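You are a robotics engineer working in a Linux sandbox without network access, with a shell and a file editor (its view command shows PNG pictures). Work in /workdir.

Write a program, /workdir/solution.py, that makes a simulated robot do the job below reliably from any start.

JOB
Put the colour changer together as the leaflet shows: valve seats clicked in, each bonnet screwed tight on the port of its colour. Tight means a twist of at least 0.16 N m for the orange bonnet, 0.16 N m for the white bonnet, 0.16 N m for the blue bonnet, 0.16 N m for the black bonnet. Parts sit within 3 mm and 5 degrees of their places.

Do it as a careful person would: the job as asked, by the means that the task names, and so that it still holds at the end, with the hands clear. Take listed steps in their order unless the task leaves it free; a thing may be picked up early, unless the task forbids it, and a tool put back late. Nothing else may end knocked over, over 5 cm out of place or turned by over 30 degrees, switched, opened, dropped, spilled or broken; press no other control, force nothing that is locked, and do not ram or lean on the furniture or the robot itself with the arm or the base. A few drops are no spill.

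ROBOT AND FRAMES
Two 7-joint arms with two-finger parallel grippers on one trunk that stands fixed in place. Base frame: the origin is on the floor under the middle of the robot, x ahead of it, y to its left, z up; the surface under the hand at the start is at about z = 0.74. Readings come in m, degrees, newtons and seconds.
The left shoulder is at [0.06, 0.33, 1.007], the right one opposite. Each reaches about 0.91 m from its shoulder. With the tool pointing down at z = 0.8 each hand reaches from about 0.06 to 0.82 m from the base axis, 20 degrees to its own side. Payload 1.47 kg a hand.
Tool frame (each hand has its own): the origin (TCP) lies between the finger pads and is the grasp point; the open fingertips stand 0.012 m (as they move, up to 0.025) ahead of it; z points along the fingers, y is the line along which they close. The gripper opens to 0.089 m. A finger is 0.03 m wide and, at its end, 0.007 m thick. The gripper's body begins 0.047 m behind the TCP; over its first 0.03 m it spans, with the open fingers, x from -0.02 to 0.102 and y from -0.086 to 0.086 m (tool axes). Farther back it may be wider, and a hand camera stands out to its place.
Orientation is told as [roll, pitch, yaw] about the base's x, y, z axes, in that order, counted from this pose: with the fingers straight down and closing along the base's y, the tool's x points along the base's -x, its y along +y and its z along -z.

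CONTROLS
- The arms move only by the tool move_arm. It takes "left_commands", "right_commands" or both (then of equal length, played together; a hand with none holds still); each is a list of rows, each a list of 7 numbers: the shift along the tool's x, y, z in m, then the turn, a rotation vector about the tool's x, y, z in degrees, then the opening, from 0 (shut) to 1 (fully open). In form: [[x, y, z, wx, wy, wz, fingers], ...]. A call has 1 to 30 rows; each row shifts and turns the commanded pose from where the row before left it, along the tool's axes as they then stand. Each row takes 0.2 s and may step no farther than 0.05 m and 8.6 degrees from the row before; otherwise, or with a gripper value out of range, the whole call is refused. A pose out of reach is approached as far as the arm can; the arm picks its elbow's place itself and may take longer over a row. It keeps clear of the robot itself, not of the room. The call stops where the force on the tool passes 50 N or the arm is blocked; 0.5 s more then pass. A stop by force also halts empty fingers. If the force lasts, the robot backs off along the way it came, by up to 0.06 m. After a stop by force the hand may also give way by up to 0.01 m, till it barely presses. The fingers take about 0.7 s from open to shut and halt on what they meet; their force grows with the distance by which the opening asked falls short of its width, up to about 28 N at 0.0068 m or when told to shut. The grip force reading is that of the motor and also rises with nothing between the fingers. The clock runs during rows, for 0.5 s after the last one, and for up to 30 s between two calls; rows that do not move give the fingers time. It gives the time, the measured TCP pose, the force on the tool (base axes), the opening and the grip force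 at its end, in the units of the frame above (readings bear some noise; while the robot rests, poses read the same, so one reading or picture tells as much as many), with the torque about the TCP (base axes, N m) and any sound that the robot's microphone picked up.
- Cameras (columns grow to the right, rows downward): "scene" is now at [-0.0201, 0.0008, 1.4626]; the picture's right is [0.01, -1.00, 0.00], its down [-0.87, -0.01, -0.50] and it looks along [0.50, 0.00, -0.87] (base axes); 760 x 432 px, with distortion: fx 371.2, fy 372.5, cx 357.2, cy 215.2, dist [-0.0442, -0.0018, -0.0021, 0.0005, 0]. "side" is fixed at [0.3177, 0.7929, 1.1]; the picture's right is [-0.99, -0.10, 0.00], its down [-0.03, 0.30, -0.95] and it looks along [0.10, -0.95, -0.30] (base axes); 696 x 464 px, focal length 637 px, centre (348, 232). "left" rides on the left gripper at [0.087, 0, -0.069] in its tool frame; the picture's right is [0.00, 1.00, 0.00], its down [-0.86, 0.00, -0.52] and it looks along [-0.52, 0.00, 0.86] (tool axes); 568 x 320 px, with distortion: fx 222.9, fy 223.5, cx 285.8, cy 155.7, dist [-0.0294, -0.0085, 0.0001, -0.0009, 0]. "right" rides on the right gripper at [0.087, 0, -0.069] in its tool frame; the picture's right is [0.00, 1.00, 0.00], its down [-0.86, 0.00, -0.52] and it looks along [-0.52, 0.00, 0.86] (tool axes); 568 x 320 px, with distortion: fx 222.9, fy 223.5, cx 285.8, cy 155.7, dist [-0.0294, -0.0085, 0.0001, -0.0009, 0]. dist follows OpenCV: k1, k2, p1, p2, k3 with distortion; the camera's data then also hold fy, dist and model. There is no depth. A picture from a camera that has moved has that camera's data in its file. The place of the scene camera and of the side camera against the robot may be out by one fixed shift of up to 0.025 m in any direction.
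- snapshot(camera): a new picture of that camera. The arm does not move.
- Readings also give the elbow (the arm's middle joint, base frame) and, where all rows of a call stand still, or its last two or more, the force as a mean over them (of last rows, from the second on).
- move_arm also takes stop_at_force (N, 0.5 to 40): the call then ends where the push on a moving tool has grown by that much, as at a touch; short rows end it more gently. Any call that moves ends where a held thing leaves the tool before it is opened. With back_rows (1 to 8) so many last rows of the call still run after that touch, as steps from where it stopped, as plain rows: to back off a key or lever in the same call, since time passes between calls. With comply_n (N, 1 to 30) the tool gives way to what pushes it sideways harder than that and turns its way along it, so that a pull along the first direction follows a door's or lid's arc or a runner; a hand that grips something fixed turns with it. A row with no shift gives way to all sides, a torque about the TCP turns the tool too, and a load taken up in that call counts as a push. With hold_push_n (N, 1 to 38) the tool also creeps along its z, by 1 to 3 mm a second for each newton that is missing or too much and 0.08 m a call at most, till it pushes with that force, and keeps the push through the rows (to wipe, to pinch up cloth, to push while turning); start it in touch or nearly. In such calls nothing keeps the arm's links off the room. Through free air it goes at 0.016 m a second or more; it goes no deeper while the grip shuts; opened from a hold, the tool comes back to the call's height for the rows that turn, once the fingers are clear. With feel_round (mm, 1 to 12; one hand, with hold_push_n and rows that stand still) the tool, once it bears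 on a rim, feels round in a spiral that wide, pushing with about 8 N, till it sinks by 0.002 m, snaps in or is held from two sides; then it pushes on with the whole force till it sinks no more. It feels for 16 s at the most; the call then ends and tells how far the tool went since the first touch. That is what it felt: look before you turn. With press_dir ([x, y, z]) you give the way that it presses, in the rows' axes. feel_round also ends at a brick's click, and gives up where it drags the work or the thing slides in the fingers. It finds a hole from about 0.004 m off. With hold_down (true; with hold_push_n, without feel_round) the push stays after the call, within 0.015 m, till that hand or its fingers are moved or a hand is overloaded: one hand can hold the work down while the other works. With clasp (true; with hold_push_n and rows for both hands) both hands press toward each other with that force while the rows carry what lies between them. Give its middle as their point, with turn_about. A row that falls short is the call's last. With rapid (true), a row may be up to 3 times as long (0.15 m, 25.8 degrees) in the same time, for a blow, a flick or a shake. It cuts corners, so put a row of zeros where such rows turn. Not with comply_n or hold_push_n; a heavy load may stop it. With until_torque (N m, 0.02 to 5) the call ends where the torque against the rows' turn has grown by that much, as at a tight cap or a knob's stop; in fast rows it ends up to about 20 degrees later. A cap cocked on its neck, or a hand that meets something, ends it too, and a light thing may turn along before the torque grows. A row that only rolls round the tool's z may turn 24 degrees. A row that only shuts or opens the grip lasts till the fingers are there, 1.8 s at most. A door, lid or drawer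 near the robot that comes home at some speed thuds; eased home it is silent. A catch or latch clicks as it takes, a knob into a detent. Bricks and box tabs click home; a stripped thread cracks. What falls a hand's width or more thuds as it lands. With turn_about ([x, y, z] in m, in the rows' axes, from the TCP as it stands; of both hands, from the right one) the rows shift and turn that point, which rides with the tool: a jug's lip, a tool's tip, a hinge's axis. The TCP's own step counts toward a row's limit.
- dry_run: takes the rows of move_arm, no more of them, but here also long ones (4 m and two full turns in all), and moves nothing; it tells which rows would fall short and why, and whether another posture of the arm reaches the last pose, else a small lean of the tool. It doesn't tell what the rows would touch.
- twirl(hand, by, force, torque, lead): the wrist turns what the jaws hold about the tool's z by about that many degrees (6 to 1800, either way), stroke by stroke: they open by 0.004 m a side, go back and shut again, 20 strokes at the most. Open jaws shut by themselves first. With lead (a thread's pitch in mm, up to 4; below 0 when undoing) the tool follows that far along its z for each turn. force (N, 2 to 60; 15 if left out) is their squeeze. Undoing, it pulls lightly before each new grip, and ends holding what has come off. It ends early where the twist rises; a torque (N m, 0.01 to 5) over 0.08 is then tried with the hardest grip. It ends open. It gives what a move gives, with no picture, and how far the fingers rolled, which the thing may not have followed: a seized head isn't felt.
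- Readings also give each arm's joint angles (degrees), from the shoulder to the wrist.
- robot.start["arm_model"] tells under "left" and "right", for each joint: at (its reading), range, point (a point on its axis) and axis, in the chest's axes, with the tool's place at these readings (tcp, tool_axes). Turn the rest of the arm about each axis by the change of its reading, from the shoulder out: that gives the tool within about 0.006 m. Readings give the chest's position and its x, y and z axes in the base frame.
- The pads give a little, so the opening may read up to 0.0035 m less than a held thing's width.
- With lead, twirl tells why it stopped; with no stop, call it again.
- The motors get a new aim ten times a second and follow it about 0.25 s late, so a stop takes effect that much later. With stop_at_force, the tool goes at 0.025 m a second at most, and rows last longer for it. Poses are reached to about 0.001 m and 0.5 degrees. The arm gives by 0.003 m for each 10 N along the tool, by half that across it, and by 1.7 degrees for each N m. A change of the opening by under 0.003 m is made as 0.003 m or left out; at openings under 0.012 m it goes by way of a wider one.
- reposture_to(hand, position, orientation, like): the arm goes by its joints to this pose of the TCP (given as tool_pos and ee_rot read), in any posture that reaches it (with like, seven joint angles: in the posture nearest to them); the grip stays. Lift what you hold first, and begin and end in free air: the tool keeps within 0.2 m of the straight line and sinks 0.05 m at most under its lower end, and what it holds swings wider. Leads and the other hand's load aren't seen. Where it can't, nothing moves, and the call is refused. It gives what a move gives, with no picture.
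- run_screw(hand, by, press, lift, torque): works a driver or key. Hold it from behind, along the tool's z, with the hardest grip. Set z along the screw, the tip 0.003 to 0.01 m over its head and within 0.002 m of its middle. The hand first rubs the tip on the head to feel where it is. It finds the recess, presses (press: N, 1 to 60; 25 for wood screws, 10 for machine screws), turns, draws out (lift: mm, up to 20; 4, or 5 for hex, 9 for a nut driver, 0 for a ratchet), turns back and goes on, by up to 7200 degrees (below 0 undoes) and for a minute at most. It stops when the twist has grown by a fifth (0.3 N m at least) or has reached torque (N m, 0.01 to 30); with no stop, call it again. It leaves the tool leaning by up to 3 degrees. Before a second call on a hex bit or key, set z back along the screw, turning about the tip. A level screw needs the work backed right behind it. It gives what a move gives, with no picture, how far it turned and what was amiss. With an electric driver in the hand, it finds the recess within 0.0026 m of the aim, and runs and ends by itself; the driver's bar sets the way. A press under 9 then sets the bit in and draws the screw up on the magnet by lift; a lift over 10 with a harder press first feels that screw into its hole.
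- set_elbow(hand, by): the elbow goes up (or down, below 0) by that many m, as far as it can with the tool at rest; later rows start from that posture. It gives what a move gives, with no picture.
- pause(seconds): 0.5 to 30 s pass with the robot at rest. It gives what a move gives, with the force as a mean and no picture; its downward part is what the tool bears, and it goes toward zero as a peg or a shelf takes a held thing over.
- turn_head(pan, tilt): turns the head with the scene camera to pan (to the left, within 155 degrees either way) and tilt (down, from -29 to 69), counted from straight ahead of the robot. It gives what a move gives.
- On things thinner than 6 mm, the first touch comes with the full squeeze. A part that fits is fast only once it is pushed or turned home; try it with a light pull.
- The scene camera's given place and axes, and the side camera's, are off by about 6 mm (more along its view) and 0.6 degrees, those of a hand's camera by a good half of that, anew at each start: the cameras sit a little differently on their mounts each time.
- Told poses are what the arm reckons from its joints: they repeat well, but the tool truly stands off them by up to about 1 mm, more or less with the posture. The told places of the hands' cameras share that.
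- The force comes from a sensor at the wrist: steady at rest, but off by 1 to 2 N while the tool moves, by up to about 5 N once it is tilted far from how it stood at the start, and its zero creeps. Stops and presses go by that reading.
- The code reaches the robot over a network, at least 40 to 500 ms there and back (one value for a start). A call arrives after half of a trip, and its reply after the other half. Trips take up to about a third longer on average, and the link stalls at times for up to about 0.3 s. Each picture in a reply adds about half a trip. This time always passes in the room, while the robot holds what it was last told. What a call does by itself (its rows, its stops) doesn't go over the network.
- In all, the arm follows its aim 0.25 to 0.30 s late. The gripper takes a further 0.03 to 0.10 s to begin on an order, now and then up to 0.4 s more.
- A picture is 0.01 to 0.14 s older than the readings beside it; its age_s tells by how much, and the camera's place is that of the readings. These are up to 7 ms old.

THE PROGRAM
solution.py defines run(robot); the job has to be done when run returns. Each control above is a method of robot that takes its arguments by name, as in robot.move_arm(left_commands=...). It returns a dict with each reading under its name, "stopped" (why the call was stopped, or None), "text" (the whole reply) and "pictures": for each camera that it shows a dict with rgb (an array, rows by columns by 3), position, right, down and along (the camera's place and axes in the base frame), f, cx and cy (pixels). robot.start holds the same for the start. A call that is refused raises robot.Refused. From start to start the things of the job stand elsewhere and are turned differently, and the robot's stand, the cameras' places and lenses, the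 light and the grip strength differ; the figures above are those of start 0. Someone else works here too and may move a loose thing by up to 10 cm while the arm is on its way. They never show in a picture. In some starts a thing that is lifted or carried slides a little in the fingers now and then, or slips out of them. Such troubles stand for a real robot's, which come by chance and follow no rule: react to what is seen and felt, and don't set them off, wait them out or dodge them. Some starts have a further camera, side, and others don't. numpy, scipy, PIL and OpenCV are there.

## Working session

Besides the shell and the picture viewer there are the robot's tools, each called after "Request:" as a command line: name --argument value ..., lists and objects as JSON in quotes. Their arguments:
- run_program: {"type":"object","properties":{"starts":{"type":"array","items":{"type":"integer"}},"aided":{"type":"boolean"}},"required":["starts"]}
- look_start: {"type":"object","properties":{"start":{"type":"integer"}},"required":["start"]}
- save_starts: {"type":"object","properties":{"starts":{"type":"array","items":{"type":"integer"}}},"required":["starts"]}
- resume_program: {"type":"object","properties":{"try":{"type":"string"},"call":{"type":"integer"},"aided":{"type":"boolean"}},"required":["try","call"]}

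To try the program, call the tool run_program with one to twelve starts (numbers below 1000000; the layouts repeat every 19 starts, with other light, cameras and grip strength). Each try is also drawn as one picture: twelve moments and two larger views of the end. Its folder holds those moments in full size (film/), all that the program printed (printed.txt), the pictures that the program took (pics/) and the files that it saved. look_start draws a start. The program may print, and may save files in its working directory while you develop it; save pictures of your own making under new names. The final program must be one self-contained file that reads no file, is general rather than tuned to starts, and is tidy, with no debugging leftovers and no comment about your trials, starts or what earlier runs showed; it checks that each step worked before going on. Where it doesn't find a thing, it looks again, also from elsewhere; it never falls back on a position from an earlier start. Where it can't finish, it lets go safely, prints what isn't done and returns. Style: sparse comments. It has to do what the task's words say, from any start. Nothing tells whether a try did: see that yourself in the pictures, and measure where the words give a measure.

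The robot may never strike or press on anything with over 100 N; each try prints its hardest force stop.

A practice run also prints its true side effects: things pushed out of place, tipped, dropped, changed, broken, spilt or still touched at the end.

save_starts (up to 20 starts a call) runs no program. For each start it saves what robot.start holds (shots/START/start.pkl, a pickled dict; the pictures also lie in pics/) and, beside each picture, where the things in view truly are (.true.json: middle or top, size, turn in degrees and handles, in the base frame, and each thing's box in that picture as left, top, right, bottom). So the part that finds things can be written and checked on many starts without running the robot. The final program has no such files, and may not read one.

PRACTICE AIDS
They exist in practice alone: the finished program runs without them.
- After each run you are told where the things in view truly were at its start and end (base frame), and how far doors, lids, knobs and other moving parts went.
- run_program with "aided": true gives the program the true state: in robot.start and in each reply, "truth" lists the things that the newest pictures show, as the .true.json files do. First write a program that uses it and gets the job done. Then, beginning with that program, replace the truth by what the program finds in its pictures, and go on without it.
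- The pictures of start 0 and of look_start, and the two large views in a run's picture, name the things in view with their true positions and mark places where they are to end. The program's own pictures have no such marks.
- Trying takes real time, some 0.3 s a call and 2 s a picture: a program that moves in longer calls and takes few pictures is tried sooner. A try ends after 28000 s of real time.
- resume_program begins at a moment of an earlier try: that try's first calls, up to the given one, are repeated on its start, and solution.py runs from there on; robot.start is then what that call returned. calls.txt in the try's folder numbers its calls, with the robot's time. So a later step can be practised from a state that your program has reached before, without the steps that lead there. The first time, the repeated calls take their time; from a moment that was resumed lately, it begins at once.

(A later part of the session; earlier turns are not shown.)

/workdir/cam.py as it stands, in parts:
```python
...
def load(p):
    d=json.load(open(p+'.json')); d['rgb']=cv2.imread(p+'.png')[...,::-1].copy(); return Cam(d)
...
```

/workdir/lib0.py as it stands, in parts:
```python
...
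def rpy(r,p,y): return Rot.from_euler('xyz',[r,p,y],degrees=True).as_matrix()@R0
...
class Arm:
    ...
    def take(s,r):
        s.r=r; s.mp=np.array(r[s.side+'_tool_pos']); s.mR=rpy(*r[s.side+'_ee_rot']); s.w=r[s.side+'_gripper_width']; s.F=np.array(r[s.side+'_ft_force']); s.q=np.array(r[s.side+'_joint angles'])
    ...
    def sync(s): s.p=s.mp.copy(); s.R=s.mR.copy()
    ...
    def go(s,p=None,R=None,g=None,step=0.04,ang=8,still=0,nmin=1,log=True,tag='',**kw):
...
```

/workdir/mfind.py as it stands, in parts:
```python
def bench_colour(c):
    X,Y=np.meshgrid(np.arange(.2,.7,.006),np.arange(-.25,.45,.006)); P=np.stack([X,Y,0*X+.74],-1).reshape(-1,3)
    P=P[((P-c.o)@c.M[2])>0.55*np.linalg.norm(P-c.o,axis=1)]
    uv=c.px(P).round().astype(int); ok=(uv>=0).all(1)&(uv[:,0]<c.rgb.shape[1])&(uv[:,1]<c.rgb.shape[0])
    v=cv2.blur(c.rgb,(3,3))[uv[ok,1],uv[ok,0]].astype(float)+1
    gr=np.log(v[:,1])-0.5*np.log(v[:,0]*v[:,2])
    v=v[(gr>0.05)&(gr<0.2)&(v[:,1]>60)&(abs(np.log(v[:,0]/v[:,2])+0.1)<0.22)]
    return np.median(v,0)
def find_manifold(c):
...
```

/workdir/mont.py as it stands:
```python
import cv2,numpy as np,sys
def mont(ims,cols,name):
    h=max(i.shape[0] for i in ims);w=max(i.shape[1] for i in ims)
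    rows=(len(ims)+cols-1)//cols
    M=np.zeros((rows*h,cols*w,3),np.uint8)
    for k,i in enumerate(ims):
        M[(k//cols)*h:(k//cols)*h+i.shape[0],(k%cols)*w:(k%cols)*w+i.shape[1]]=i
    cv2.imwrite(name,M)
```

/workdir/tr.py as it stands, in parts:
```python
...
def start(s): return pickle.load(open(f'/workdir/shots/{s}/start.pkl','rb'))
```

Request:
run_program --starts '[1,2,3,4,5,6,7,8]' --aided true

```text
start 1: the program ran to its end; ended at 233 s after 115 calls; force stops 0; side effects: none; picture: runs/014_start1/film.png
truly, at the start (base frame, m): piston needle middle [0.488, 0.06, 0.772], turned 94.0 degrees; valve spring middle [0.44, 0.057, 0.76], turned 94.0 degrees; piston needle middle [0.492, 0.01, 0.772], turned 94.0 degrees; valve spring middle [0.444, 0.007, 0.76], turned 94.0 degrees; piston needle middle [0.495, -0.039, 0.772], turned 94.0 degrees; valve spring middle [0.447, -0.043, 0.76], turned 94.0 degrees; paint strainer middle [0.541, 0.141, 0.766], turned -59.0 degrees; valve seat middle [0.521, 0.206, 0.752], turned -159.0 degrees; valve seat middle [0.411, 0.215, 0.752], turned 73.0 degrees; valve seat middle [0.457, -0.115, 0.752], turned 84.0 degrees; orange bonnet middle [0.381, 0.066, 0.757], turned -93.0 degrees; white bonnet middle [0.465, 0.127, 0.757], turned -15.0 degrees; blue bonnet middle [0.549, -0.011, 0.758], turned 70.0 degrees; black bonnet middle [0.437, 0.305, 0.757], turned -20.0 degrees; needle stand middle [0.468, 0.009, 0.757], turned -86.0 degrees; red sample middle [0.687, -0.25, 0.755], turned -87.0 degrees
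truly, at the end (base frame, m): piston needle middle [0.488, 0.06, 0.772], turned 94.0 degrees; valve spring middle [0.44, 0.057, 0.76], turned 94.0 degrees; piston needle middle [0.492, 0.01, 0.772], turned 94.0 degrees; valve spring middle [0.444, 0.007, 0.76], turned 94.0 degrees; piston needle middle [0.495, -0.039, 0.772], turned 94.0 degrees; valve spring middle [0.447, -0.043, 0.76], turned 94.0 degrees; paint strainer middle [0.542, 0.139, 0.766], turned -59.0 degrees; valve seat middle [0.521, 0.206, 0.752], turned -145.0 degrees; valve seat middle [0.411, 0.215, 0.752], turned 81.0 degrees; valve seat middle [0.385, -0.113, 0.752], turned 87.0 degrees; orange bonnet middle [0.381, 0.066, 0.757], turned -93.0 degrees; white bonnet middle [0.465, 0.127, 0.757], turned -15.0 degrees; blue bonnet middle [0.549, -0.011, 0.758], turned 70.0 degrees; black bonnet middle [0.437, 0.305, 0.757], turned -20.0 degrees; sample box right front ear middle [0.673, -0.407, 0.741], turned to -0.0 degrees (shut 90.0, open 0.0); sample box right side middle [0.673, -0.503, 0.741], turned to 0.0 degrees (shut 90.0, open 0.0)
truly, parts that move: sample box right front ear turns from 90 (shut) to 0 (open) degrees: -0 at the start, -0 to -0 on the way, -0 at the end; sample box right side turns from 90 (shut) to 0 (open) degrees: 0 at the start, 0 to 0 on the way, 0 at the end
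['iner', 'seat', 'seat', 'seat', 'iner', 'seat', 'seat', "MISS [ 0.457 -0.115  0.752] {'name': 'valve seat', 'centre': [0.385, -0.113, 0.752], 'size': [0.023, 0.023, 0.024], 'yaw': 87.0, 'tilt': 0, 'foot_top_z': [0.74, 0.764]}"]

start 2: the program crashed; ended at 23 s after 17 calls; force stops 0; side effects: none; picture: runs/014_start2/film.png
truly, at the start (base frame, m): piston needle middle [0.397, -0.04, 0.772], turned 90.0 degrees; valve spring middle [0.349, -0.04, 0.76], turned 90.0 degrees; piston needle middle [0.397, -0.09, 0.772], turned 90.0 degrees; valve spring middle [0.349, -0.09, 0.76], turned 90.0 degrees; piston needle middle [0.397, -0.14, 0.772], turned 90.0 degrees; valve spring middle [0.349, -0.14, 0.76], turned 90.0 degrees; paint strainer middle [0.449, -0.054, 0.766], turned 43.0 degrees; valve seat middle [0.317, 0.054, 0.752], turned 117.0 degrees; valve seat middle [0.468, 0.146, 0.752], turned 80.0 degrees; valve seat middle [0.319, 0.262, 0.752], turned 75.0 degrees; orange bonnet middle [0.313, 0.125, 0.757], turned -100.0 degrees; white bonnet middle [0.455, 0.242, 0.757], turned 143.0 degrees; blue bonnet middle [0.423, 0.064, 0.757], turned -152.0 degrees; black bonnet middle [0.404, 0.164, 0.757], turned 110.0 degrees; needle stand middle [0.373, -0.09, 0.757], turned -90.0 degrees; leaflet middle [0.729, 0.026, 0.873], turned -93.0 degrees
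truly, at the end (base frame, m): piston needle middle [0.397, -0.04, 0.772], turned 90.0 degrees; valve spring middle [0.349, -0.04, 0.76], turned 90.0 degrees; piston needle middle [0.397, -0.09, 0.772], turned 90.0 degrees; valve spring middle [0.349, -0.09, 0.76], turned 90.0 degrees; piston needle middle [0.397, -0.14, 0.772], turned 90.0 degrees; valve spring middle [0.349, -0.14, 0.76], turned 90.0 degrees; paint strainer middle [0.449, -0.054, 0.766], turned 43.0 degrees; valve seat middle [0.317, 0.054, 0.752], turned 117.0 degrees; valve seat middle [0.468, 0.146, 0.752], turned 80.0 degrees; valve seat middle [0.319, 0.262, 0.752], turned 75.0 degrees; orange bonnet middle [0.313, 0.125, 0.757], turned -100.0 degrees; white bonnet middle [0.455, 0.242, 0.757], turned 143.0 degrees; blue bonnet middle [0.423, 0.064, 0.757], turned -152.0 degrees; black bonnet middle [0.404, 0.164, 0.757], turned 110.0 degrees; sample box right front ear middle [0.573, -0.457, 0.741], turned to -0.0 degrees (shut 90.0, open 0.0); red sample middle [0.587, -0.3, 0.755], turned -87.0 degrees
truly, parts that move: sample box right front ear turns from 90 (shut) to 0 (open) degrees: -0 at the start, -0 to -0 on the way, -0 at the end
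 l t 22.6 p [0.3643 0.3437 0.9894] err [  4.3 -76.3 -10.6] rot [0.2, -0.1, 9.6] F [ 0.2 -0.1 -0.1] T [0.02, 0.02, 0.0] w 0.0887 0.1 q [ 172   34 -175  144    3   70 -176]  {'left hand out of reach, approached as far as the arm can': 'row 7 (row 7: joint 3, 7 at its end (1 is at the shoulder); short by 0.006 m and 1.0 degrees)'}
[]
Traceback (most recent call last):
  File "solution.py", line 107, in run
    a.go([0.38,0.1*sg,0.95],rpy(0,0,40*sg),**q); park(a)
                                                 ~~~~^^^
  File "solution.py", line 89, in park
    def park(a): a.go([0.36,0.42*(1 if a.side=='left' else -1),1.0],rpy(0,0,0),g=1,**q)
                 ~~~~^^^^^^^^^^^^^^^^^^^^^^^^^^^^^^^^^^^^^^^^^^^^^^^^^^^^^^^^^^^^^^^^^^
  File "solution.py", line 35, in go
    if short and not kw: raise RuntimeError('short')
                         ^^^^^^^^^^^^^^^^^^^^^^^^^^^
RuntimeError: short

start 3: the program crashed; ended at 49 s after 31 calls; force stops 0; side effects: none; picture: runs/014_start3/film.png
truly, at the start (base frame, m): piston needle middle [0.491, -0.153, 0.772], turned 92.0 degrees; valve spring middle [0.443, -0.155, 0.76], turned 92.0 degrees; piston needle middle [0.493, -0.203, 0.772], turned 92.0 degrees; valve spring middle [0.445, -0.205, 0.76], turned 92.0 degrees; piston needle middle [0.495, -0.253, 0.772], turned 92.0 degrees; valve spring middle [0.447, -0.255, 0.76], turned 92.0 degrees; paint strainer middle [0.523, 0.093, 0.766], turned -155.0 degrees; valve seat middle [0.491, 0.136, 0.752], turned -60.0 degrees; valve seat middle [0.488, -0.082, 0.752], turned 132.0 degrees; valve seat middle [0.547, -0.01, 0.752], turned 133.0 degrees; orange bonnet middle [0.665, 0.203, 0.757], turned 104.0 degrees; white bonnet middle [0.467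, 0.034, 0.757], turned 152.0 degrees; blue bonnet middle [0.591, -0.229, 0.757], turned -66.0 degrees; black bonnet middle [0.374, 0.084, 0.757], turned 117.0 degrees; needle stand middle [0.469, -0.204, 0.757], turned -88.0 degrees
truly, at the end (base frame, m): piston needle middle [0.491, -0.153, 0.772], turned 92.0 degrees; valve spring middle [0.443, -0.155, 0.76], turned 92.0 degrees; piston needle middle [0.493, -0.203, 0.772], turned 92.0 degrees; valve spring middle [0.445, -0.205, 0.76], turned 92.0 degrees; piston needle middle [0.495, -0.253, 0.772], turned 92.0 degrees; valve spring middle [0.447, -0.255, 0.76], turned 92.0 degrees; paint strainer middle [0.523, 0.093, 0.766], turned -155.0 degrees; valve seat middle [0.491, 0.136, 0.752], turned -60.0 degrees; valve seat middle [0.488, -0.082, 0.752], turned 132.0 degrees; valve seat middle [0.547, -0.01, 0.752], turned 133.0 degrees; orange bonnet middle [0.665, 0.203, 0.757], turned 104.0 degrees; white bonnet middle [0.467, 0.034, 0.757], turned 152.0 degrees; blue bonnet middle [0.591, -0.229, 0.757], turned -66.0 degrees; black bonnet middle [0.374, 0.084, 0.757], turned 117.0 degrees; needle stand middle [0.469, -0.204, 0.757], turned -88.0 degrees; red sample middle [0.687, -0.4, 0.755], turned -87.0 degrees
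 r t 48.6 p [ 0.3637 -0.3446  0.9887] err [  3.7  75.4 -11.3] rot [-0.3, 0.0, -9.7] F [-0.1 -0.2  0.5] T [0.03, -0.01, 0.0] w 0.0887 0.1 q [ 172   34 -176  144    2   70 -175]  {'right hand out of reach, approached as far as the arm can': 'row 7 (row 7: joint 3, 7 at its end (1 is at the shoulder); short by 0.005 m and 1.0 degrees)'}
[]
Traceback (most recent call last):
  File "solution.py", line 107, in run
    a.go([0.38,0.1*sg,0.95],rpy(0,0,40*sg),**q); park(a)
                                                 ~~~~^^^
  File "solution.py", line 89, in park
    def park(a): a.go([0.36,0.42*(1 if a.side=='left' else -1),1.0],rpy(0,0,0),g=1,**q)
                 ~~~~^^^^^^^^^^^^^^^^^^^^^^^^^^^^^^^^^^^^^^^^^^^^^^^^^^^^^^^^^^^^^^^^^^
  File "solution.py", line 35, in go
    if short and not kw: raise RuntimeError('short')
                         ^^^^^^^^^^^^^^^^^^^^^^^^^^^
RuntimeError: short

start 4: the program crashed; ended at 44 s after 31 calls; force stops 0; side effects: none; picture: runs/014_start4/film.png
truly, at the start (base frame, m): piston needle middle [0.515, -0.067, 0.772], turned 86.0 degrees; valve spring middle [0.467, -0.063, 0.76], turned 86.0 degrees; piston needle middle [0.512, -0.117, 0.772], turned 86.0 degrees; valve spring middle [0.464, -0.113, 0.76], turned 86.0 degrees; piston needle middle [0.508, -0.167, 0.772], turned 86.0 degrees; valve spring middle [0.46, -0.163, 0.76], turned 86.0 degrees; paint strainer middle [0.453, 0.359, 0.766], turned 48.0 degrees; valve seat middle [0.578, 0.392, 0.752], turned -102.0 degrees; valve seat middle [0.486, 0.026, 0.752], turned -96.0 degrees; valve seat middle [0.399, -0.108, 0.752], turned -92.0 degrees; orange bonnet middle [0.648, 0.347, 0.757], turned 65.0 degrees; white bonnet middle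 [0.465, 0.209, 0.757], turned -123.0 degrees; blue bonnet middle [0.427, 0.02, 0.757], turned 111.0 degrees; black bonnet middle [0.529, 0.094, 0.757], turned 23.0 degrees; needle stand middle [0.488, -0.115, 0.757], turned -94.0 degrees; red sample middle [0.687, -0.3, 0.755], turned -87.0 degrees
truly, at the end (base frame, m): piston needle middle [0.515, -0.067, 0.772], turned 86.0 degrees; valve spring middle [0.467, -0.063, 0.76], turned 86.0 degrees; piston needle middle [0.512, -0.117, 0.772], turned 86.0 degrees; valve spring middle [0.464, -0.113, 0.76], turned 86.0 degrees; piston needle middle [0.508, -0.167, 0.772], turned 86.0 degrees; valve spring middle [0.46, -0.163, 0.76], turned 86.0 degrees; paint strainer middle [0.453, 0.359, 0.766], turned 48.0 degrees; valve seat middle [0.578, 0.392, 0.752], turned -102.0 degrees; valve seat middle [0.486, 0.026, 0.752], turned -96.0 degrees; valve seat middle [0.399, -0.108, 0.752], turned -92.0 degrees; orange bonnet middle [0.648, 0.347, 0.757], turned 65.0 degrees; white bonnet middle [0.465, 0.209, 0.757], turned -123.0 degrees; blue bonnet middle [0.427, 0.02, 0.757], turned 111.0 degrees; black bonnet middle [0.529, 0.094, 0.757], turned 23.0 degrees; needle stand middle [0.488, -0.115, 0.757], turned -94.0 degrees; red sample middle [0.687, -0.3, 0.755], turned -87.0 degrees
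truly, parts that move: sample box right front ear turns from 90 (shut) to 0 (open) degrees: -0 at the start, -0 to -0 on the way, -0 at the end
 r t 44.4 p [ 0.3643 -0.3442  0.989 ] err [  4.3  75.8 -11. ] rot [-0.1, 0.2, -9.5] F [-0.2 -0.1 -0.3] T [0.04, -0.02, -0.02] w 0.0889 0.0 q [ 172   34 -176  144    3   70 -176]  {'right hand out of reach, approached as far as the arm can': 'row 7 (row 7: joint 3, 7 at its end (1 is at the shoulder); short by 0.006 m and 1.0 degrees)'}
[]
Traceback (most recent call last):
  File "solution.py", line 107, in run
    a.go([0.38,0.1*sg,0.95],rpy(0,0,40*sg),**q); park(a)
                                                 ~~~~^^^
  File "solution.py", line 89, in park
    def park(a): a.go([0.36,0.42*(1 if a.side=='left' else -1),1.0],rpy(0,0,0),g=1,**q)
                 ~~~~^^^^^^^^^^^^^^^^^^^^^^^^^^^^^^^^^^^^^^^^^^^^^^^^^^^^^^^^^^^^^^^^^^
  File "solution.py", line 35, in go
    if short and not kw: raise RuntimeError('short')
                         ^^^^^^^^^^^^^^^^^^^^^^^^^^^
RuntimeError: short

start 5: the program crashed; ended at 44 s after 31 calls; force stops 0; side effects: none; picture: runs/014_start5/film.png
truly, at the start (base frame, m): piston needle middle [0.506, -0.111, 0.772], turned 86.0 degrees; valve spring middle [0.458, -0.107, 0.76], turned 86.0 degrees; piston needle middle [0.502, -0.161, 0.772], turned 86.0 degrees; valve spring middle [0.454, -0.157, 0.76], turned 86.0 degrees; piston needle middle [0.498, -0.211, 0.772], turned 86.0 degrees; valve spring middle [0.45, -0.207, 0.76], turned 86.0 degrees; paint strainer middle [0.378, 0.312, 0.766], turned -41.0 degrees; valve seat middle [0.333, -0.08, 0.752], turned 91.0 degrees; valve seat middle [0.345, 0.03, 0.752], turned -103.0 degrees; valve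 seat middle [0.367, -0.155, 0.752], turned -62.0 degrees; orange bonnet middle [0.518, 0.258, 0.757], turned 42.0 degrees; white bonnet middle [0.379, 0.119, 0.757], turned 59.0 degrees; blue bonnet middle [0.5, -0.049, 0.758], turned -123.0 degrees; black bonnet middle [0.438, -0.009, 0.757], turned 49.0 degrees; needle stand middle [0.478, -0.159, 0.757], turned -94.0 degrees; red sample middle [0.637, -0.35, 0.755], turned -87.0 degrees
truly, at the end (base frame, m): piston needle middle [0.506, -0.111, 0.772], turned 86.0 degrees; valve spring middle [0.458, -0.107, 0.76], turned 86.0 degrees; piston needle middle [0.502, -0.161, 0.772], turned 86.0 degrees; valve spring middle [0.454, -0.157, 0.76], turned 86.0 degrees; piston needle middle [0.498, -0.211, 0.772], turned 86.0 degrees; valve spring middle [0.45, -0.207, 0.76], turned 86.0 degrees; paint strainer middle [0.378, 0.312, 0.766], turned -41.0 degrees; valve seat middle [0.333, -0.08, 0.752], turned 91.0 degrees; valve seat middle [0.345, 0.03, 0.752], turned -103.0 degrees; valve seat middle [0.367, -0.155, 0.752], turned -62.0 degrees; orange bonnet middle [0.518, 0.258, 0.757], turned 42.0 degrees; white bonnet middle [0.379, 0.119, 0.757], turned 59.0 degrees; blue bonnet middle [0.5, -0.049, 0.758], turned -123.0 degrees; black bonnet middle [0.438, -0.009, 0.757], turned 49.0 degrees; needle stand middle [0.478, -0.159, 0.757], turned -94.0 degrees; red sample middle [0.637, -0.35, 0.755], turned -87.0 degrees
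truly, parts that move: sample box right front ear turns from 90 (shut) to 0 (open) degrees: -0 at the start, -0 to -0 on the way, -0 at the end
 r t 43.7 p [ 0.3643 -0.3433  0.9902] err [ 4.3 76.7 -9.8] rot [-0.4, 0.2, -9.5] F [0.3 0.5 0.3] T [-0.06, 0.04, 0.01] w 0.0888 0.0 q [ 172   34 -175  143    3   71 -175]  {'right hand out of reach, approached as far as the arm can': 'row 7 (row 7: joint 3, 7 at its end (1 is at the shoulder); short by 0.006 m and 1.0 degrees)'}
[]
Traceback (most recent call last):
  File "solution.py", line 107, in run
    a.go([0.38,0.1*sg,0.95],rpy(0,0,40*sg),**q); park(a)
                                                 ~~~~^^^
  File "solution.py", line 89, in park
    def park(a): a.go([0.36,0.42*(1 if a.side=='left' else -1),1.0],rpy(0,0,0),g=1,**q)
                 ~~~~^^^^^^^^^^^^^^^^^^^^^^^^^^^^^^^^^^^^^^^^^^^^^^^^^^^^^^^^^^^^^^^^^^
  File "solution.py", line 35, in go
    if short and not kw: raise RuntimeError('short')
                         ^^^^^^^^^^^^^^^^^^^^^^^^^^^
RuntimeError: short

start 6: the program ran to its end; ended at 221 s after 115 calls; force stops 0; side effects: none; picture: runs/014_start6/film.png
truly, at the start (base frame, m): piston needle middle [0.366, -0.057, 0.772], turned 80.0 degrees; valve spring middle [0.318, -0.049, 0.76], turned 80.0 degrees; piston needle middle [0.357, -0.106, 0.772], turned 80.0 degrees; valve spring middle [0.31, -0.098, 0.76], turned 80.0 degrees; piston needle middle [0.348, -0.155, 0.772], turned 80.0 degrees; valve spring middle [0.301, -0.147, 0.76], turned 80.0 degrees; paint strainer middle [0.297, 0.137, 0.766], turned 26.0 degrees; valve seat middle [0.222, -0.043, 0.752], turned -99.0 degrees; valve seat middle [0.424, -0.034, 0.752], turned -49.0 degrees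; valve seat middle [0.232, -0.131, 0.752], turned 167.0 degrees; orange bonnet middle [0.43, -0.189, 0.757], turned 97.0 degrees; white bonnet middle [0.346, 0.041, 0.757], turned 136.0 degrees; blue bonnet middle [0.491, 0.213, 0.757], turned -57.0 degrees; black bonnet middle [0.413, 0.046, 0.757], turned -93.0 degrees; needle stand middle [0.333, -0.102, 0.757], turned -100.0 degrees; red sample middle [0.537, -0.35, 0.755], turned -87.0 degrees
truly, at the end (base frame, m): piston needle middle [0.366, -0.057, 0.772], turned 80.0 degrees; valve spring middle [0.318, -0.049, 0.76], turned 80.0 degrees; piston needle middle [0.357, -0.106, 0.772], turned 80.0 degrees; valve spring middle [0.31, -0.098, 0.76], turned 80.0 degrees; piston needle middle [0.348, -0.155, 0.772], turned 80.0 degrees; valve spring middle [0.301, -0.147, 0.76], turned 80.0 degrees; paint strainer middle [0.297, 0.137, 0.766], turned 27.0 degrees; valve seat middle [0.255, 0.043, 0.752], turned -101.0 degrees; valve seat middle [0.423, -0.034, 0.752], turned -43.0 degrees; valve seat middle [0.231, -0.131, 0.752], turned 168.0 degrees; orange bonnet middle [0.43, -0.189, 0.757], turned 97.0 degrees; white bonnet middle [0.346, 0.041, 0.757], turned 136.0 degrees; blue bonnet middle [0.491, 0.213, 0.757], turned -57.0 degrees; black bonnet middle [0.413, 0.046, 0.757], turned -93.0 degrees; primed cover middle [0.533, 0.45, 0.755], turned -93.0 degrees; red sample middle [0.537, -0.35, 0.755], turned -87.0 degrees
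truly, parts that move: sample box right front ear turns from 90 (shut) to 0 (open) degrees: -0 at the start, -0 to -0 on the way, -0 at the end
['iner', 'seat', 'seat', 'seat', 'iner [0 t148.5 d[-0. -1.  2.] tilt0 z0.8748 None None] [1 t150.1 d[-0. -0.  2.] tilt0 z0.8747 None None] [2 t152.6 d[ 0. -1.  2.] tilt0 z0.8752 None None]', "MISS [ 0.222 -0.043  0.752] {'name': 'valve seat', 'centre': [0.232, -0.131, 0.752], 'size': [0.023, 0.023, 0.024], 'yaw': 167.0, 'tilt': 0, 'foot_top_z': [0.74, 0.764]}", 'seat', 'seat']

start 7: the program ran to its end; ended at 240 s after 116 calls; force stops 0; side effects: none; picture: runs/014_start7/film.png
truly, at the start (base frame, m): piston needle middle [0.529, 0.008, 0.772], turned 95.0 degrees; valve spring middle [0.481, 0.004, 0.76], turned 95.0 degrees; piston needle middle [0.534, -0.042, 0.772], turned 95.0 degrees; valve spring middle [0.486, -0.046, 0.76], turned 95.0 degrees; piston needle middle [0.538, -0.091, 0.772], turned 95.0 degrees; valve spring middle [0.49, -0.096, 0.76], turned 95.0 degrees; paint strainer middle [0.497, 0.067, 0.766], turned 151.0 degrees; valve seat middle [0.382, 0.08, 0.752], turned -8.0 degrees; valve seat middle [0.567, 0.15, 0.752], turned -40.0 degrees; valve seat middle [0.426, -0.042, 0.752], turned -3.0 degrees; orange bonnet middle [0.458, 0.37, 0.757], turned 0.0 degrees; white bonnet middle [0.604, 0.296, 0.757], turned 25.0 degrees; blue bonnet middle [0.497, 0.256, 0.757], turned -132.0 degrees; black bonnet middle [0.457, 0.156, 0.757], turned -133.0 degrees; needle stand middle [0.51, -0.044, 0.757], turned -85.0 degrees; red sample middle [0.687, -0.3, 0.755], turned -87.0 degrees
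truly, at the end (base frame, m): piston needle middle [0.529, 0.008, 0.772], turned 95.0 degrees; valve spring middle [0.481, 0.004, 0.76], turned 95.0 degrees; piston needle middle [0.534, -0.042, 0.772], turned 95.0 degrees; valve spring middle [0.486, -0.046, 0.76], turned 95.0 degrees; piston needle middle [0.538, -0.091, 0.772], turned 95.0 degrees; valve spring middle [0.49, -0.096, 0.76], turned 95.0 degrees; paint strainer middle [0.496, 0.067, 0.766], turned 151.0 degrees; valve seat middle [0.381, 0.08, 0.752], turned -5.0 degrees; valve seat middle [0.567, 0.244, 0.752], turned -45.0 degrees; valve seat middle [0.426, -0.042, 0.752], turned 1.0 degrees; orange bonnet middle [0.458, 0.37, 0.757], turned 0.0 degrees; white bonnet middle [0.604, 0.296, 0.757], turned 25.0 degrees; blue bonnet middle [0.497, 0.256, 0.757], turned -132.0 degrees; black bonnet middle [0.457, 0.156, 0.757], turned -133.0 degrees; sample box right front ear middle [0.673, -0.456, 0.741], turned to -0.0 degrees (shut 90.0, open 0.0); primed cover middle [0.683, 0.5, 0.755], turned -93.0 degrees
truly, parts that move: sample box right front ear turns from 90 (shut) to 0 (open) degrees: -0 at the start, -0 to -0 on the way, -0 at the end
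['iner', 'seat', "MISS [0.567 0.15  0.752] {'name': 'valve seat', 'centre': [0.567, 0.244, 0.752], 'size': [0.023, 0.023, 0.024], 'yaw': -45.0, 'tilt': 0, 'foot_top_z': [0.74, 0.764]}", 'seat', 'iner [0 t151.3 d[ 0. -1.  0.] tilt3 z0.878 None None] [1 t153.4 d[ 0. -1.  0.] tilt3 z0.8769 None None] [2 t155.2 d[ 0. -1.  0.] tilt3 z0.877 None None]', 'seat', 'MOVED valve seat [0.567 0.15  0.752] [0.567, 0.244, 0.752]', 'seat', 'seat']

start 8: the program ran to its end; ended at 209 s after 120 calls; force stops 0; side effects: none; picture: runs/014_start8/film.png
truly, at the start (base frame, m): piston needle middle [0.424, -0.134, 0.772], turned 79.0 degrees; valve spring middle [0.377, -0.125, 0.76], turned 79.0 degrees; piston needle middle [0.415, -0.183, 0.772], turned 79.0 degrees; valve spring middle [0.368, -0.174, 0.76], turned 79.0 degrees; piston needle middle [0.406, -0.232, 0.772], turned 79.0 degrees; valve spring middle [0.358, -0.223, 0.76], turned 79.0 degrees; paint strainer middle [0.286, -0.267, 0.766], turned 59.0 degrees; valve seat middle [0.294, 0.089, 0.752], turned -121.0 degrees; valve seat middle [0.363, 0.057, 0.752], turned -69.0 degrees; valve seat middle [0.483, 0.269, 0.752], turned 12.0 degrees; orange bonnet middle [0.404, -0.021, 0.757], turned -28.0 degrees; white bonnet middle [0.384, 0.162, 0.757], turned -21.0 degrees; blue bonnet middle [0.547, 0.183, 0.757], turned -27.0 degrees; black bonnet middle [0.302, 0.185, 0.757], turned -133.0 degrees; needle stand middle [0.391, -0.178, 0.757], turned -101.0 degrees; red sample middle [0.587, -0.4, 0.755], turned -87.0 degrees
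truly, at the end (base frame, m): piston needle middle [0.424, -0.134, 0.772], turned 79.0 degrees; valve spring middle [0.377, -0.125, 0.76], turned 79.0 degrees; piston needle middle [0.415, -0.183, 0.772], turned 79.0 degrees; valve spring middle [0.368, -0.174, 0.76], turned 79.0 degrees; piston needle middle [0.406, -0.232, 0.772], turned 79.0 degrees; valve spring middle [0.358, -0.223, 0.76], turned 79.0 degrees; paint strainer middle [0.321, -0.28, 0.749], turned 64.0 degrees; valve seat middle [0.294, 0.089, 0.752], turned -122.0 degrees; valve seat middle [0.362, 0.058, 0.752], turned -69.0 degrees; valve seat middle [0.482, 0.269, 0.752], turned 5.0 degrees; orange bonnet middle [0.404, -0.021, 0.757], turned -28.0 degrees; white bonnet middle [0.384, 0.162, 0.757], turned -21.0 degrees; blue bonnet middle [0.547, 0.183, 0.757], turned -27.0 degrees; black bonnet middle [0.302, 0.185, 0.757], turned -133.0 degrees; primed cover middle [0.583, 0.4, 0.755], turned -93.0 degrees; red sample middle [0.587, -0.4, 0.755], turned -87.0 degrees
 r t 135.9 p [ 0.2869 -0.2673  0.8531] err [ 0.9 -0.3 53.1] rot [-0.4, -0.1, -19.9] F [-0.4 -0.1  0. ] T [0.02, -0.06, 0.0] w 0.0 22.7 q [ 74 -72 -60 166 -57  80 -99] stopped in row 2 (right hand): the held thing left the tool; the commanded pose is now the measured one 
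['iner', 'seat', 'seat', 'seat', 'iner', 'seat', 'seat', 'seat']
```

```bash
cd /workdir
python3 -c "
from mont import *; import pickle
ims=[]
for s,idx in [(6,[1,2,3,5]),(7,[7,8,9,11])]:
    D=pickle.load(open(f'runs/014_start{s}/data.pkl','rb'))
    for i in idx: ims.append(D[i]['pic']['rgb'][::-1,::-1,::-1].copy())
D=pickle.load(open(f'runs/014_start8/data.pkl','rb')); ims.append(D[7]['pic']['rgb'][::-1,::-1,::-1].copy())
mont(ims,3,'v/a.png')
"
```

```text
(no output)
```

View /workdir/v/a.png

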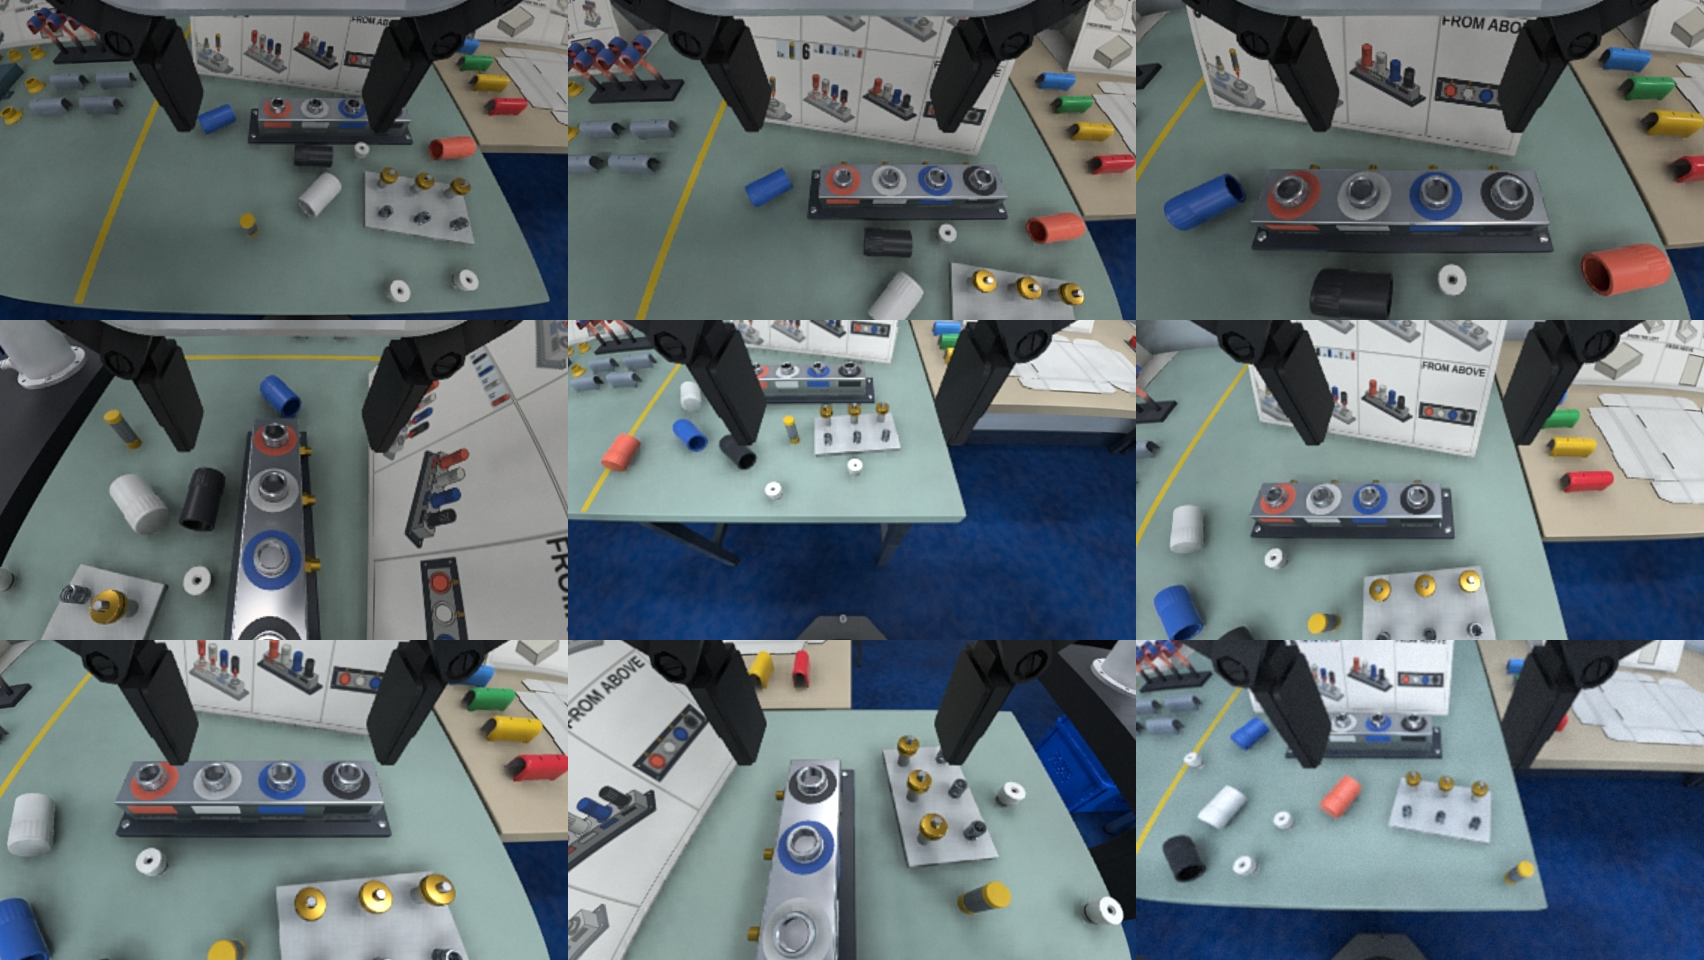

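```bash
cd /workdir
mkdir -p src; cat > kin.py <<'E'
import numpy as np
from scipy.spatial.transform import Rotation as Rot
def turn(axis,a):
    x,y,z=axis; c,s=np.cos(a),np.sin(a); K=np.array([[0,-z,y],[z,0,-x],[-y,x,0]])
    return np.eye(3)+s*K+(1-c)*K@K
class Kin:
    def __init__(s,m,chest,axes):
        A=np.array(axes,float).T; s.at=np.array(m['at']); s.lim=np.array(m['range'])
        s.pt=np.array(m['point'])@A.T+chest; ax=np.array(m['axis'])@A.T; s.ax=ax/np.linalg.norm(ax,axis=1)[:,None]
        s.tcp=A@m['tcp']+chest; s.Rt=Rot.from_matrix(A@np.array(m['tool_axes']).T).as_matrix()
    def fk(s,q):
        R=np.eye(3);t=np.zeros(3);P=np.empty((7,3));W=np.empty((7,3))
        for i in range(7):
            P[i]=R@s.pt[i]+t; W[i]=R@s.ax[i]; R=R@turn(s.ax[i],np.radians(q[i]-s.at[i])); t=P[i]-R@s.pt[i]
        p=R@s.tcp+t
        return p,R@s.Rt,P,np.vstack([np.cross(W,p-P).T,W.T])
E
cat > probe.py <<'E'
def run(robot):
    L=Arm(robot,'left'); q=dict(log=False); D=[]
    R=Arm(robot,'right'); R.go([0.36,-0.42,1.0],rpy(0,0,-45),**q)
    def rep(p,r,like):
        t=L.r['time_s']; res=robot.reposture_to(hand='left',position=p,orientation=r,like=like); L.take(res); L.sync(); print(round(res['time_s']-t,1),L.mp,res['left_ee_rot'],L.q,{k:v for k,v in res.items() if 'left_' not in k and 'right_' not in k and k not in('text','truth','chest axes','chest position','head pan, tilt','pictures','time_s')})
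    K=Kin(robot.start['arm_model']['left'],np.array(robot.start['chest position']),robot.start['chest axes'])
    def ik(p,Rm,q0):
        qq=np.array(q0,float)
        for i in range(60):
            a,b,_,J=K.fk(qq); e=np.r_[p-a,Rot.from_matrix(Rm@b.T).as_rotvec()]; Jp=np.linalg.pinv(J)
            qq+=np.clip(np.degrees(Jp@e)+(np.eye(7)-Jp@J)@np.array([0,0,-qq[2],0,0,0,0])*0.5,-10,10)
        return qq
    rng=np.random.default_rng(0)
    for k in range(9):
        p=[round(rng.uniform(.3,.5),3),round(rng.uniform(0,.3),3),0.95]; r=[0,0,float(round(rng.uniform(20,200)))]
        like=ik(np.array(p),rpy(*r),[30,0,0,120,0,60,r[2]-150]); print('like',like.round(1),end=' '); rep(p,r,[float(v) for v in like])
        p2=np.array([rng.uniform(.3,.5),rng.uniform(0,.3),0.93]); R2=rpy(0,0,r[2]+rng.uniform(-40,60))@Rot.from_euler('y',[0,0,0,45,-45,45,-45,70,70][k],degrees=True).as_matrix()
        rows=L.rows(p2,R2,1)
        if k in(0,8): print(robot.dry_run(left_commands=rows)['text'][:400])
        tr=[(L.mp,L.mR,L.q)]
        for i in range(0,len(rows),3):
            res=robot.move_arm(left_commands=rows[i:i+3]); L.take(res); tr.append((L.mp,L.mR,L.q))
        D.append(tr); L.sync()
    d=robot.dry_run(left_commands=[[0,0,0.6,0,0,0,1],[0,0,0,0,0,300,1]]); print({k:v for k,v in d.items() if k not in('truth','text')})
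    pickle.dump((D,robot.start['arm_model'],robot.start['chest position'],robot.start['chest axes']),open('ik.pkl','wb'))
E
cat lib0.py kin.py probe.py > solution.py
```

```text
(no output)
```

Request:
run_program --starts '[4]'

```text
start 4: the program ran to its end; ended at 62 s after 39 calls; force stops 0; side effects: none; picture: runs/015_start4/film.png
truly, at the start (base frame, m): piston needle middle [0.515, -0.067, 0.772], turned 86.0 degrees; valve spring middle [0.467, -0.063, 0.76], turned 86.0 degrees; piston needle middle [0.512, -0.117, 0.772], turned 86.0 degrees; valve spring middle [0.464, -0.113, 0.76], turned 86.0 degrees; piston needle middle [0.508, -0.167, 0.772], turned 86.0 degrees; valve spring middle [0.46, -0.163, 0.76], turned 86.0 degrees; paint strainer middle [0.453, 0.359, 0.766], turned 48.0 degrees; valve seat middle [0.578, 0.392, 0.752], turned -102.0 degrees; valve seat middle [0.486, 0.026, 0.752], turned -96.0 degrees; valve seat middle [0.399, -0.108, 0.752], turned -92.0 degrees; orange bonnet middle [0.648, 0.347, 0.757], turned 65.0 degrees; white bonnet middle [0.465, 0.209, 0.757], turned -123.0 degrees; blue bonnet middle [0.427, 0.02, 0.757], turned 111.0 degrees; black bonnet middle [0.529, 0.094, 0.757], turned 23.0 degrees; needle stand middle [0.488, -0.115, 0.757], turned -94.0 degrees; red sample middle [0.687, -0.3, 0.755], turned -87.0 degrees
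truly, at the end (base frame, m): piston needle middle [0.515, -0.067, 0.772], turned 86.0 degrees; valve spring middle [0.467, -0.063, 0.76], turned 86.0 degrees; piston needle middle [0.512, -0.117, 0.772], turned 86.0 degrees; valve spring middle [0.464, -0.113, 0.76], turned 86.0 degrees; piston needle middle [0.508, -0.167, 0.772], turned 86.0 degrees; valve spring middle [0.46, -0.163, 0.76], turned 86.0 degrees; paint strainer middle [0.453, 0.359, 0.766], turned 48.0 degrees; valve seat middle [0.578, 0.392, 0.752], turned -102.0 degrees; valve seat middle [0.486, 0.026, 0.752], turned -96.0 degrees; valve seat middle [0.399, -0.108, 0.752], turned -92.0 degrees; orange bonnet middle [0.648, 0.347, 0.757], turned 65.0 degrees; white bonnet middle [0.465, 0.209, 0.757], turned -123.0 degrees; blue bonnet middle [0.427, 0.02, 0.757], turned 111.0 degrees; black bonnet middle [0.529, 0.094, 0.757], turned 23.0 degrees; sample box right front ear middle [0.673, -0.456, 0.741], turned to -0.0 degrees (shut 90.0, open 0.0); needle stand middle [0.488, -0.115, 0.757], turned -94.0 degrees
truly, parts that move: sample box right front ear turns from 90 (shut) to 0 (open) degrees: -0 at the start, -0 to -0 on the way, -0 at the end
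like [  34.1   -3.8    0.   124.1    0.    59.7 -118.9] 3.7 [0.4273 0.08   0.9504] [0.1, 0.0, 27.1] [  40.8   -3.7   -6.4  124.    -0.6   59.8 -118.3] {'stopped': None}
every row is in reach
like [ 17.1 -16.5  -0.  136.8   0.   59.7 -44.9] 2.3 [0.4204 0.2188 0.9499] [-0.2, 0.0, 118.0] [ 17.6 -16.7  -0.4 137.1  -0.3  59.5 -44.6] {'stopped': None}
like [ 37.9  10.5   0.  106.8   0.   62.6   8.9] 2.9 [0.471  0.0094 0.9502] [-0.1, -0.2, 150.9] [ 33.5  10.7   4.8 106.5  -1.   62.9   9.5] {'stopped': None}
like [  34.1  -19.7    0.   139.6    0.    60.1 -121. ] 3.2 [0.3597 0.1265 0.9498] [0.2, -0.2, 25.2] [  34.7  -19.7   -0.3  139.6   -0.4   60.1 -120.2] {'stopped': None}
like [ 30.6  -7.9   0.  128.5   0.   59.4  49.6] 4.5 [0.4227 0.1143 0.9499] [0.1, 0.2, -161.1] [ 30.3  -8.    0.5 128.7   0.   59.2  49.7] {'stopped': None}
like [  29.4   -5.6   -0.   126.1    0.    59.5 -106.6] 3.5 [0.4378 0.117  0.95  ] [-0.2, -0.1, 44.1] [  25.5   -5.8    3.9  126.3    0.3   59.3 -106.8] {'stopped': None}
like [ 10.6 -23.7  -0.  142.9   0.   60.8  18.6] 4.1 [0.3964 0.2668 0.9499] [0.0, 0.0, -172.2] [  9.8 -23.9   0.8 143.1   0.3  60.8  18.2] {'stopped': None}
like [ 32.5  -7.2   0.  127.7   0.   59.4 -57.5] 2.2 [0.4189 0.101  0.9506] [-0.2, 0.0, 89.7] [ 31.8  -7.3   0.8 127.8   0.   59.3 -57.7] {'stopped': None}
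like [ 17.3 -40.8  -0.  154.4   0.   66.4  -0.7] 3.6 [0.3164 0.2497 0.9502] [0.2, 0.0, 162.0] [ 16.8 -40.9   0.4 154.5   0.5  66.4  -1.2] {'stopped': None}
left hand would fall short: row 8, 9, 10 (row 8: the arm would meet the robot's body; short by 0.002 m and 4.0 degrees; another posture of the arm reaches the last pose)
{'stopped': None, 'left hand would fall short': "row 1, 2 (row 1: the arm would meet the robot's body; short by 0.599 m and 0.0 degrees; another posture of the arm reaches the last pose)", 'pictures': {}}
```

```bash
cd /workdir; d=$(ls -d runs/* | tail -1); head -5 $d/printed.txt | cut -c1-300
```

```text
like [  34.1   -3.8    0.   124.1    0.    59.7 -118.9] 3.7 [0.4273 0.08   0.9504] [0.1, 0.0, 27.1] [  40.8   -3.7   -6.4  124.    -0.6   59.8 -118.3] {'stopped': None}
every row is in reach
like [ 17.1 -16.5  -0.  136.8   0.   59.7 -44.9] 2.3 [0.4204 0.2188 0.9499] [-0.2, 0.0, 118.0] [ 17.6 -16.7  -0.4 137.1  -0.3  59.5 -44.6] {'stopped': None}
like [ 37.9  10.5   0.  106.8   0.   62.6   8.9] 2.9 [0.471  0.0094 0.9502] [-0.1, -0.2, 150.9] [ 33.5  10.7   4.8 106.5  -1.   62.9   9.5] {'stopped': None}
like [  34.1  -19.7    0.   139.6    0.    60.1 -121. ] 3.2 [0.3597 0.1265 0.9498] [0.2, -0.2, 25.2] [  34.7  -19.7   -0.3  139.6   -0.4   60.1 -120.2] {'stopped': None}
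```

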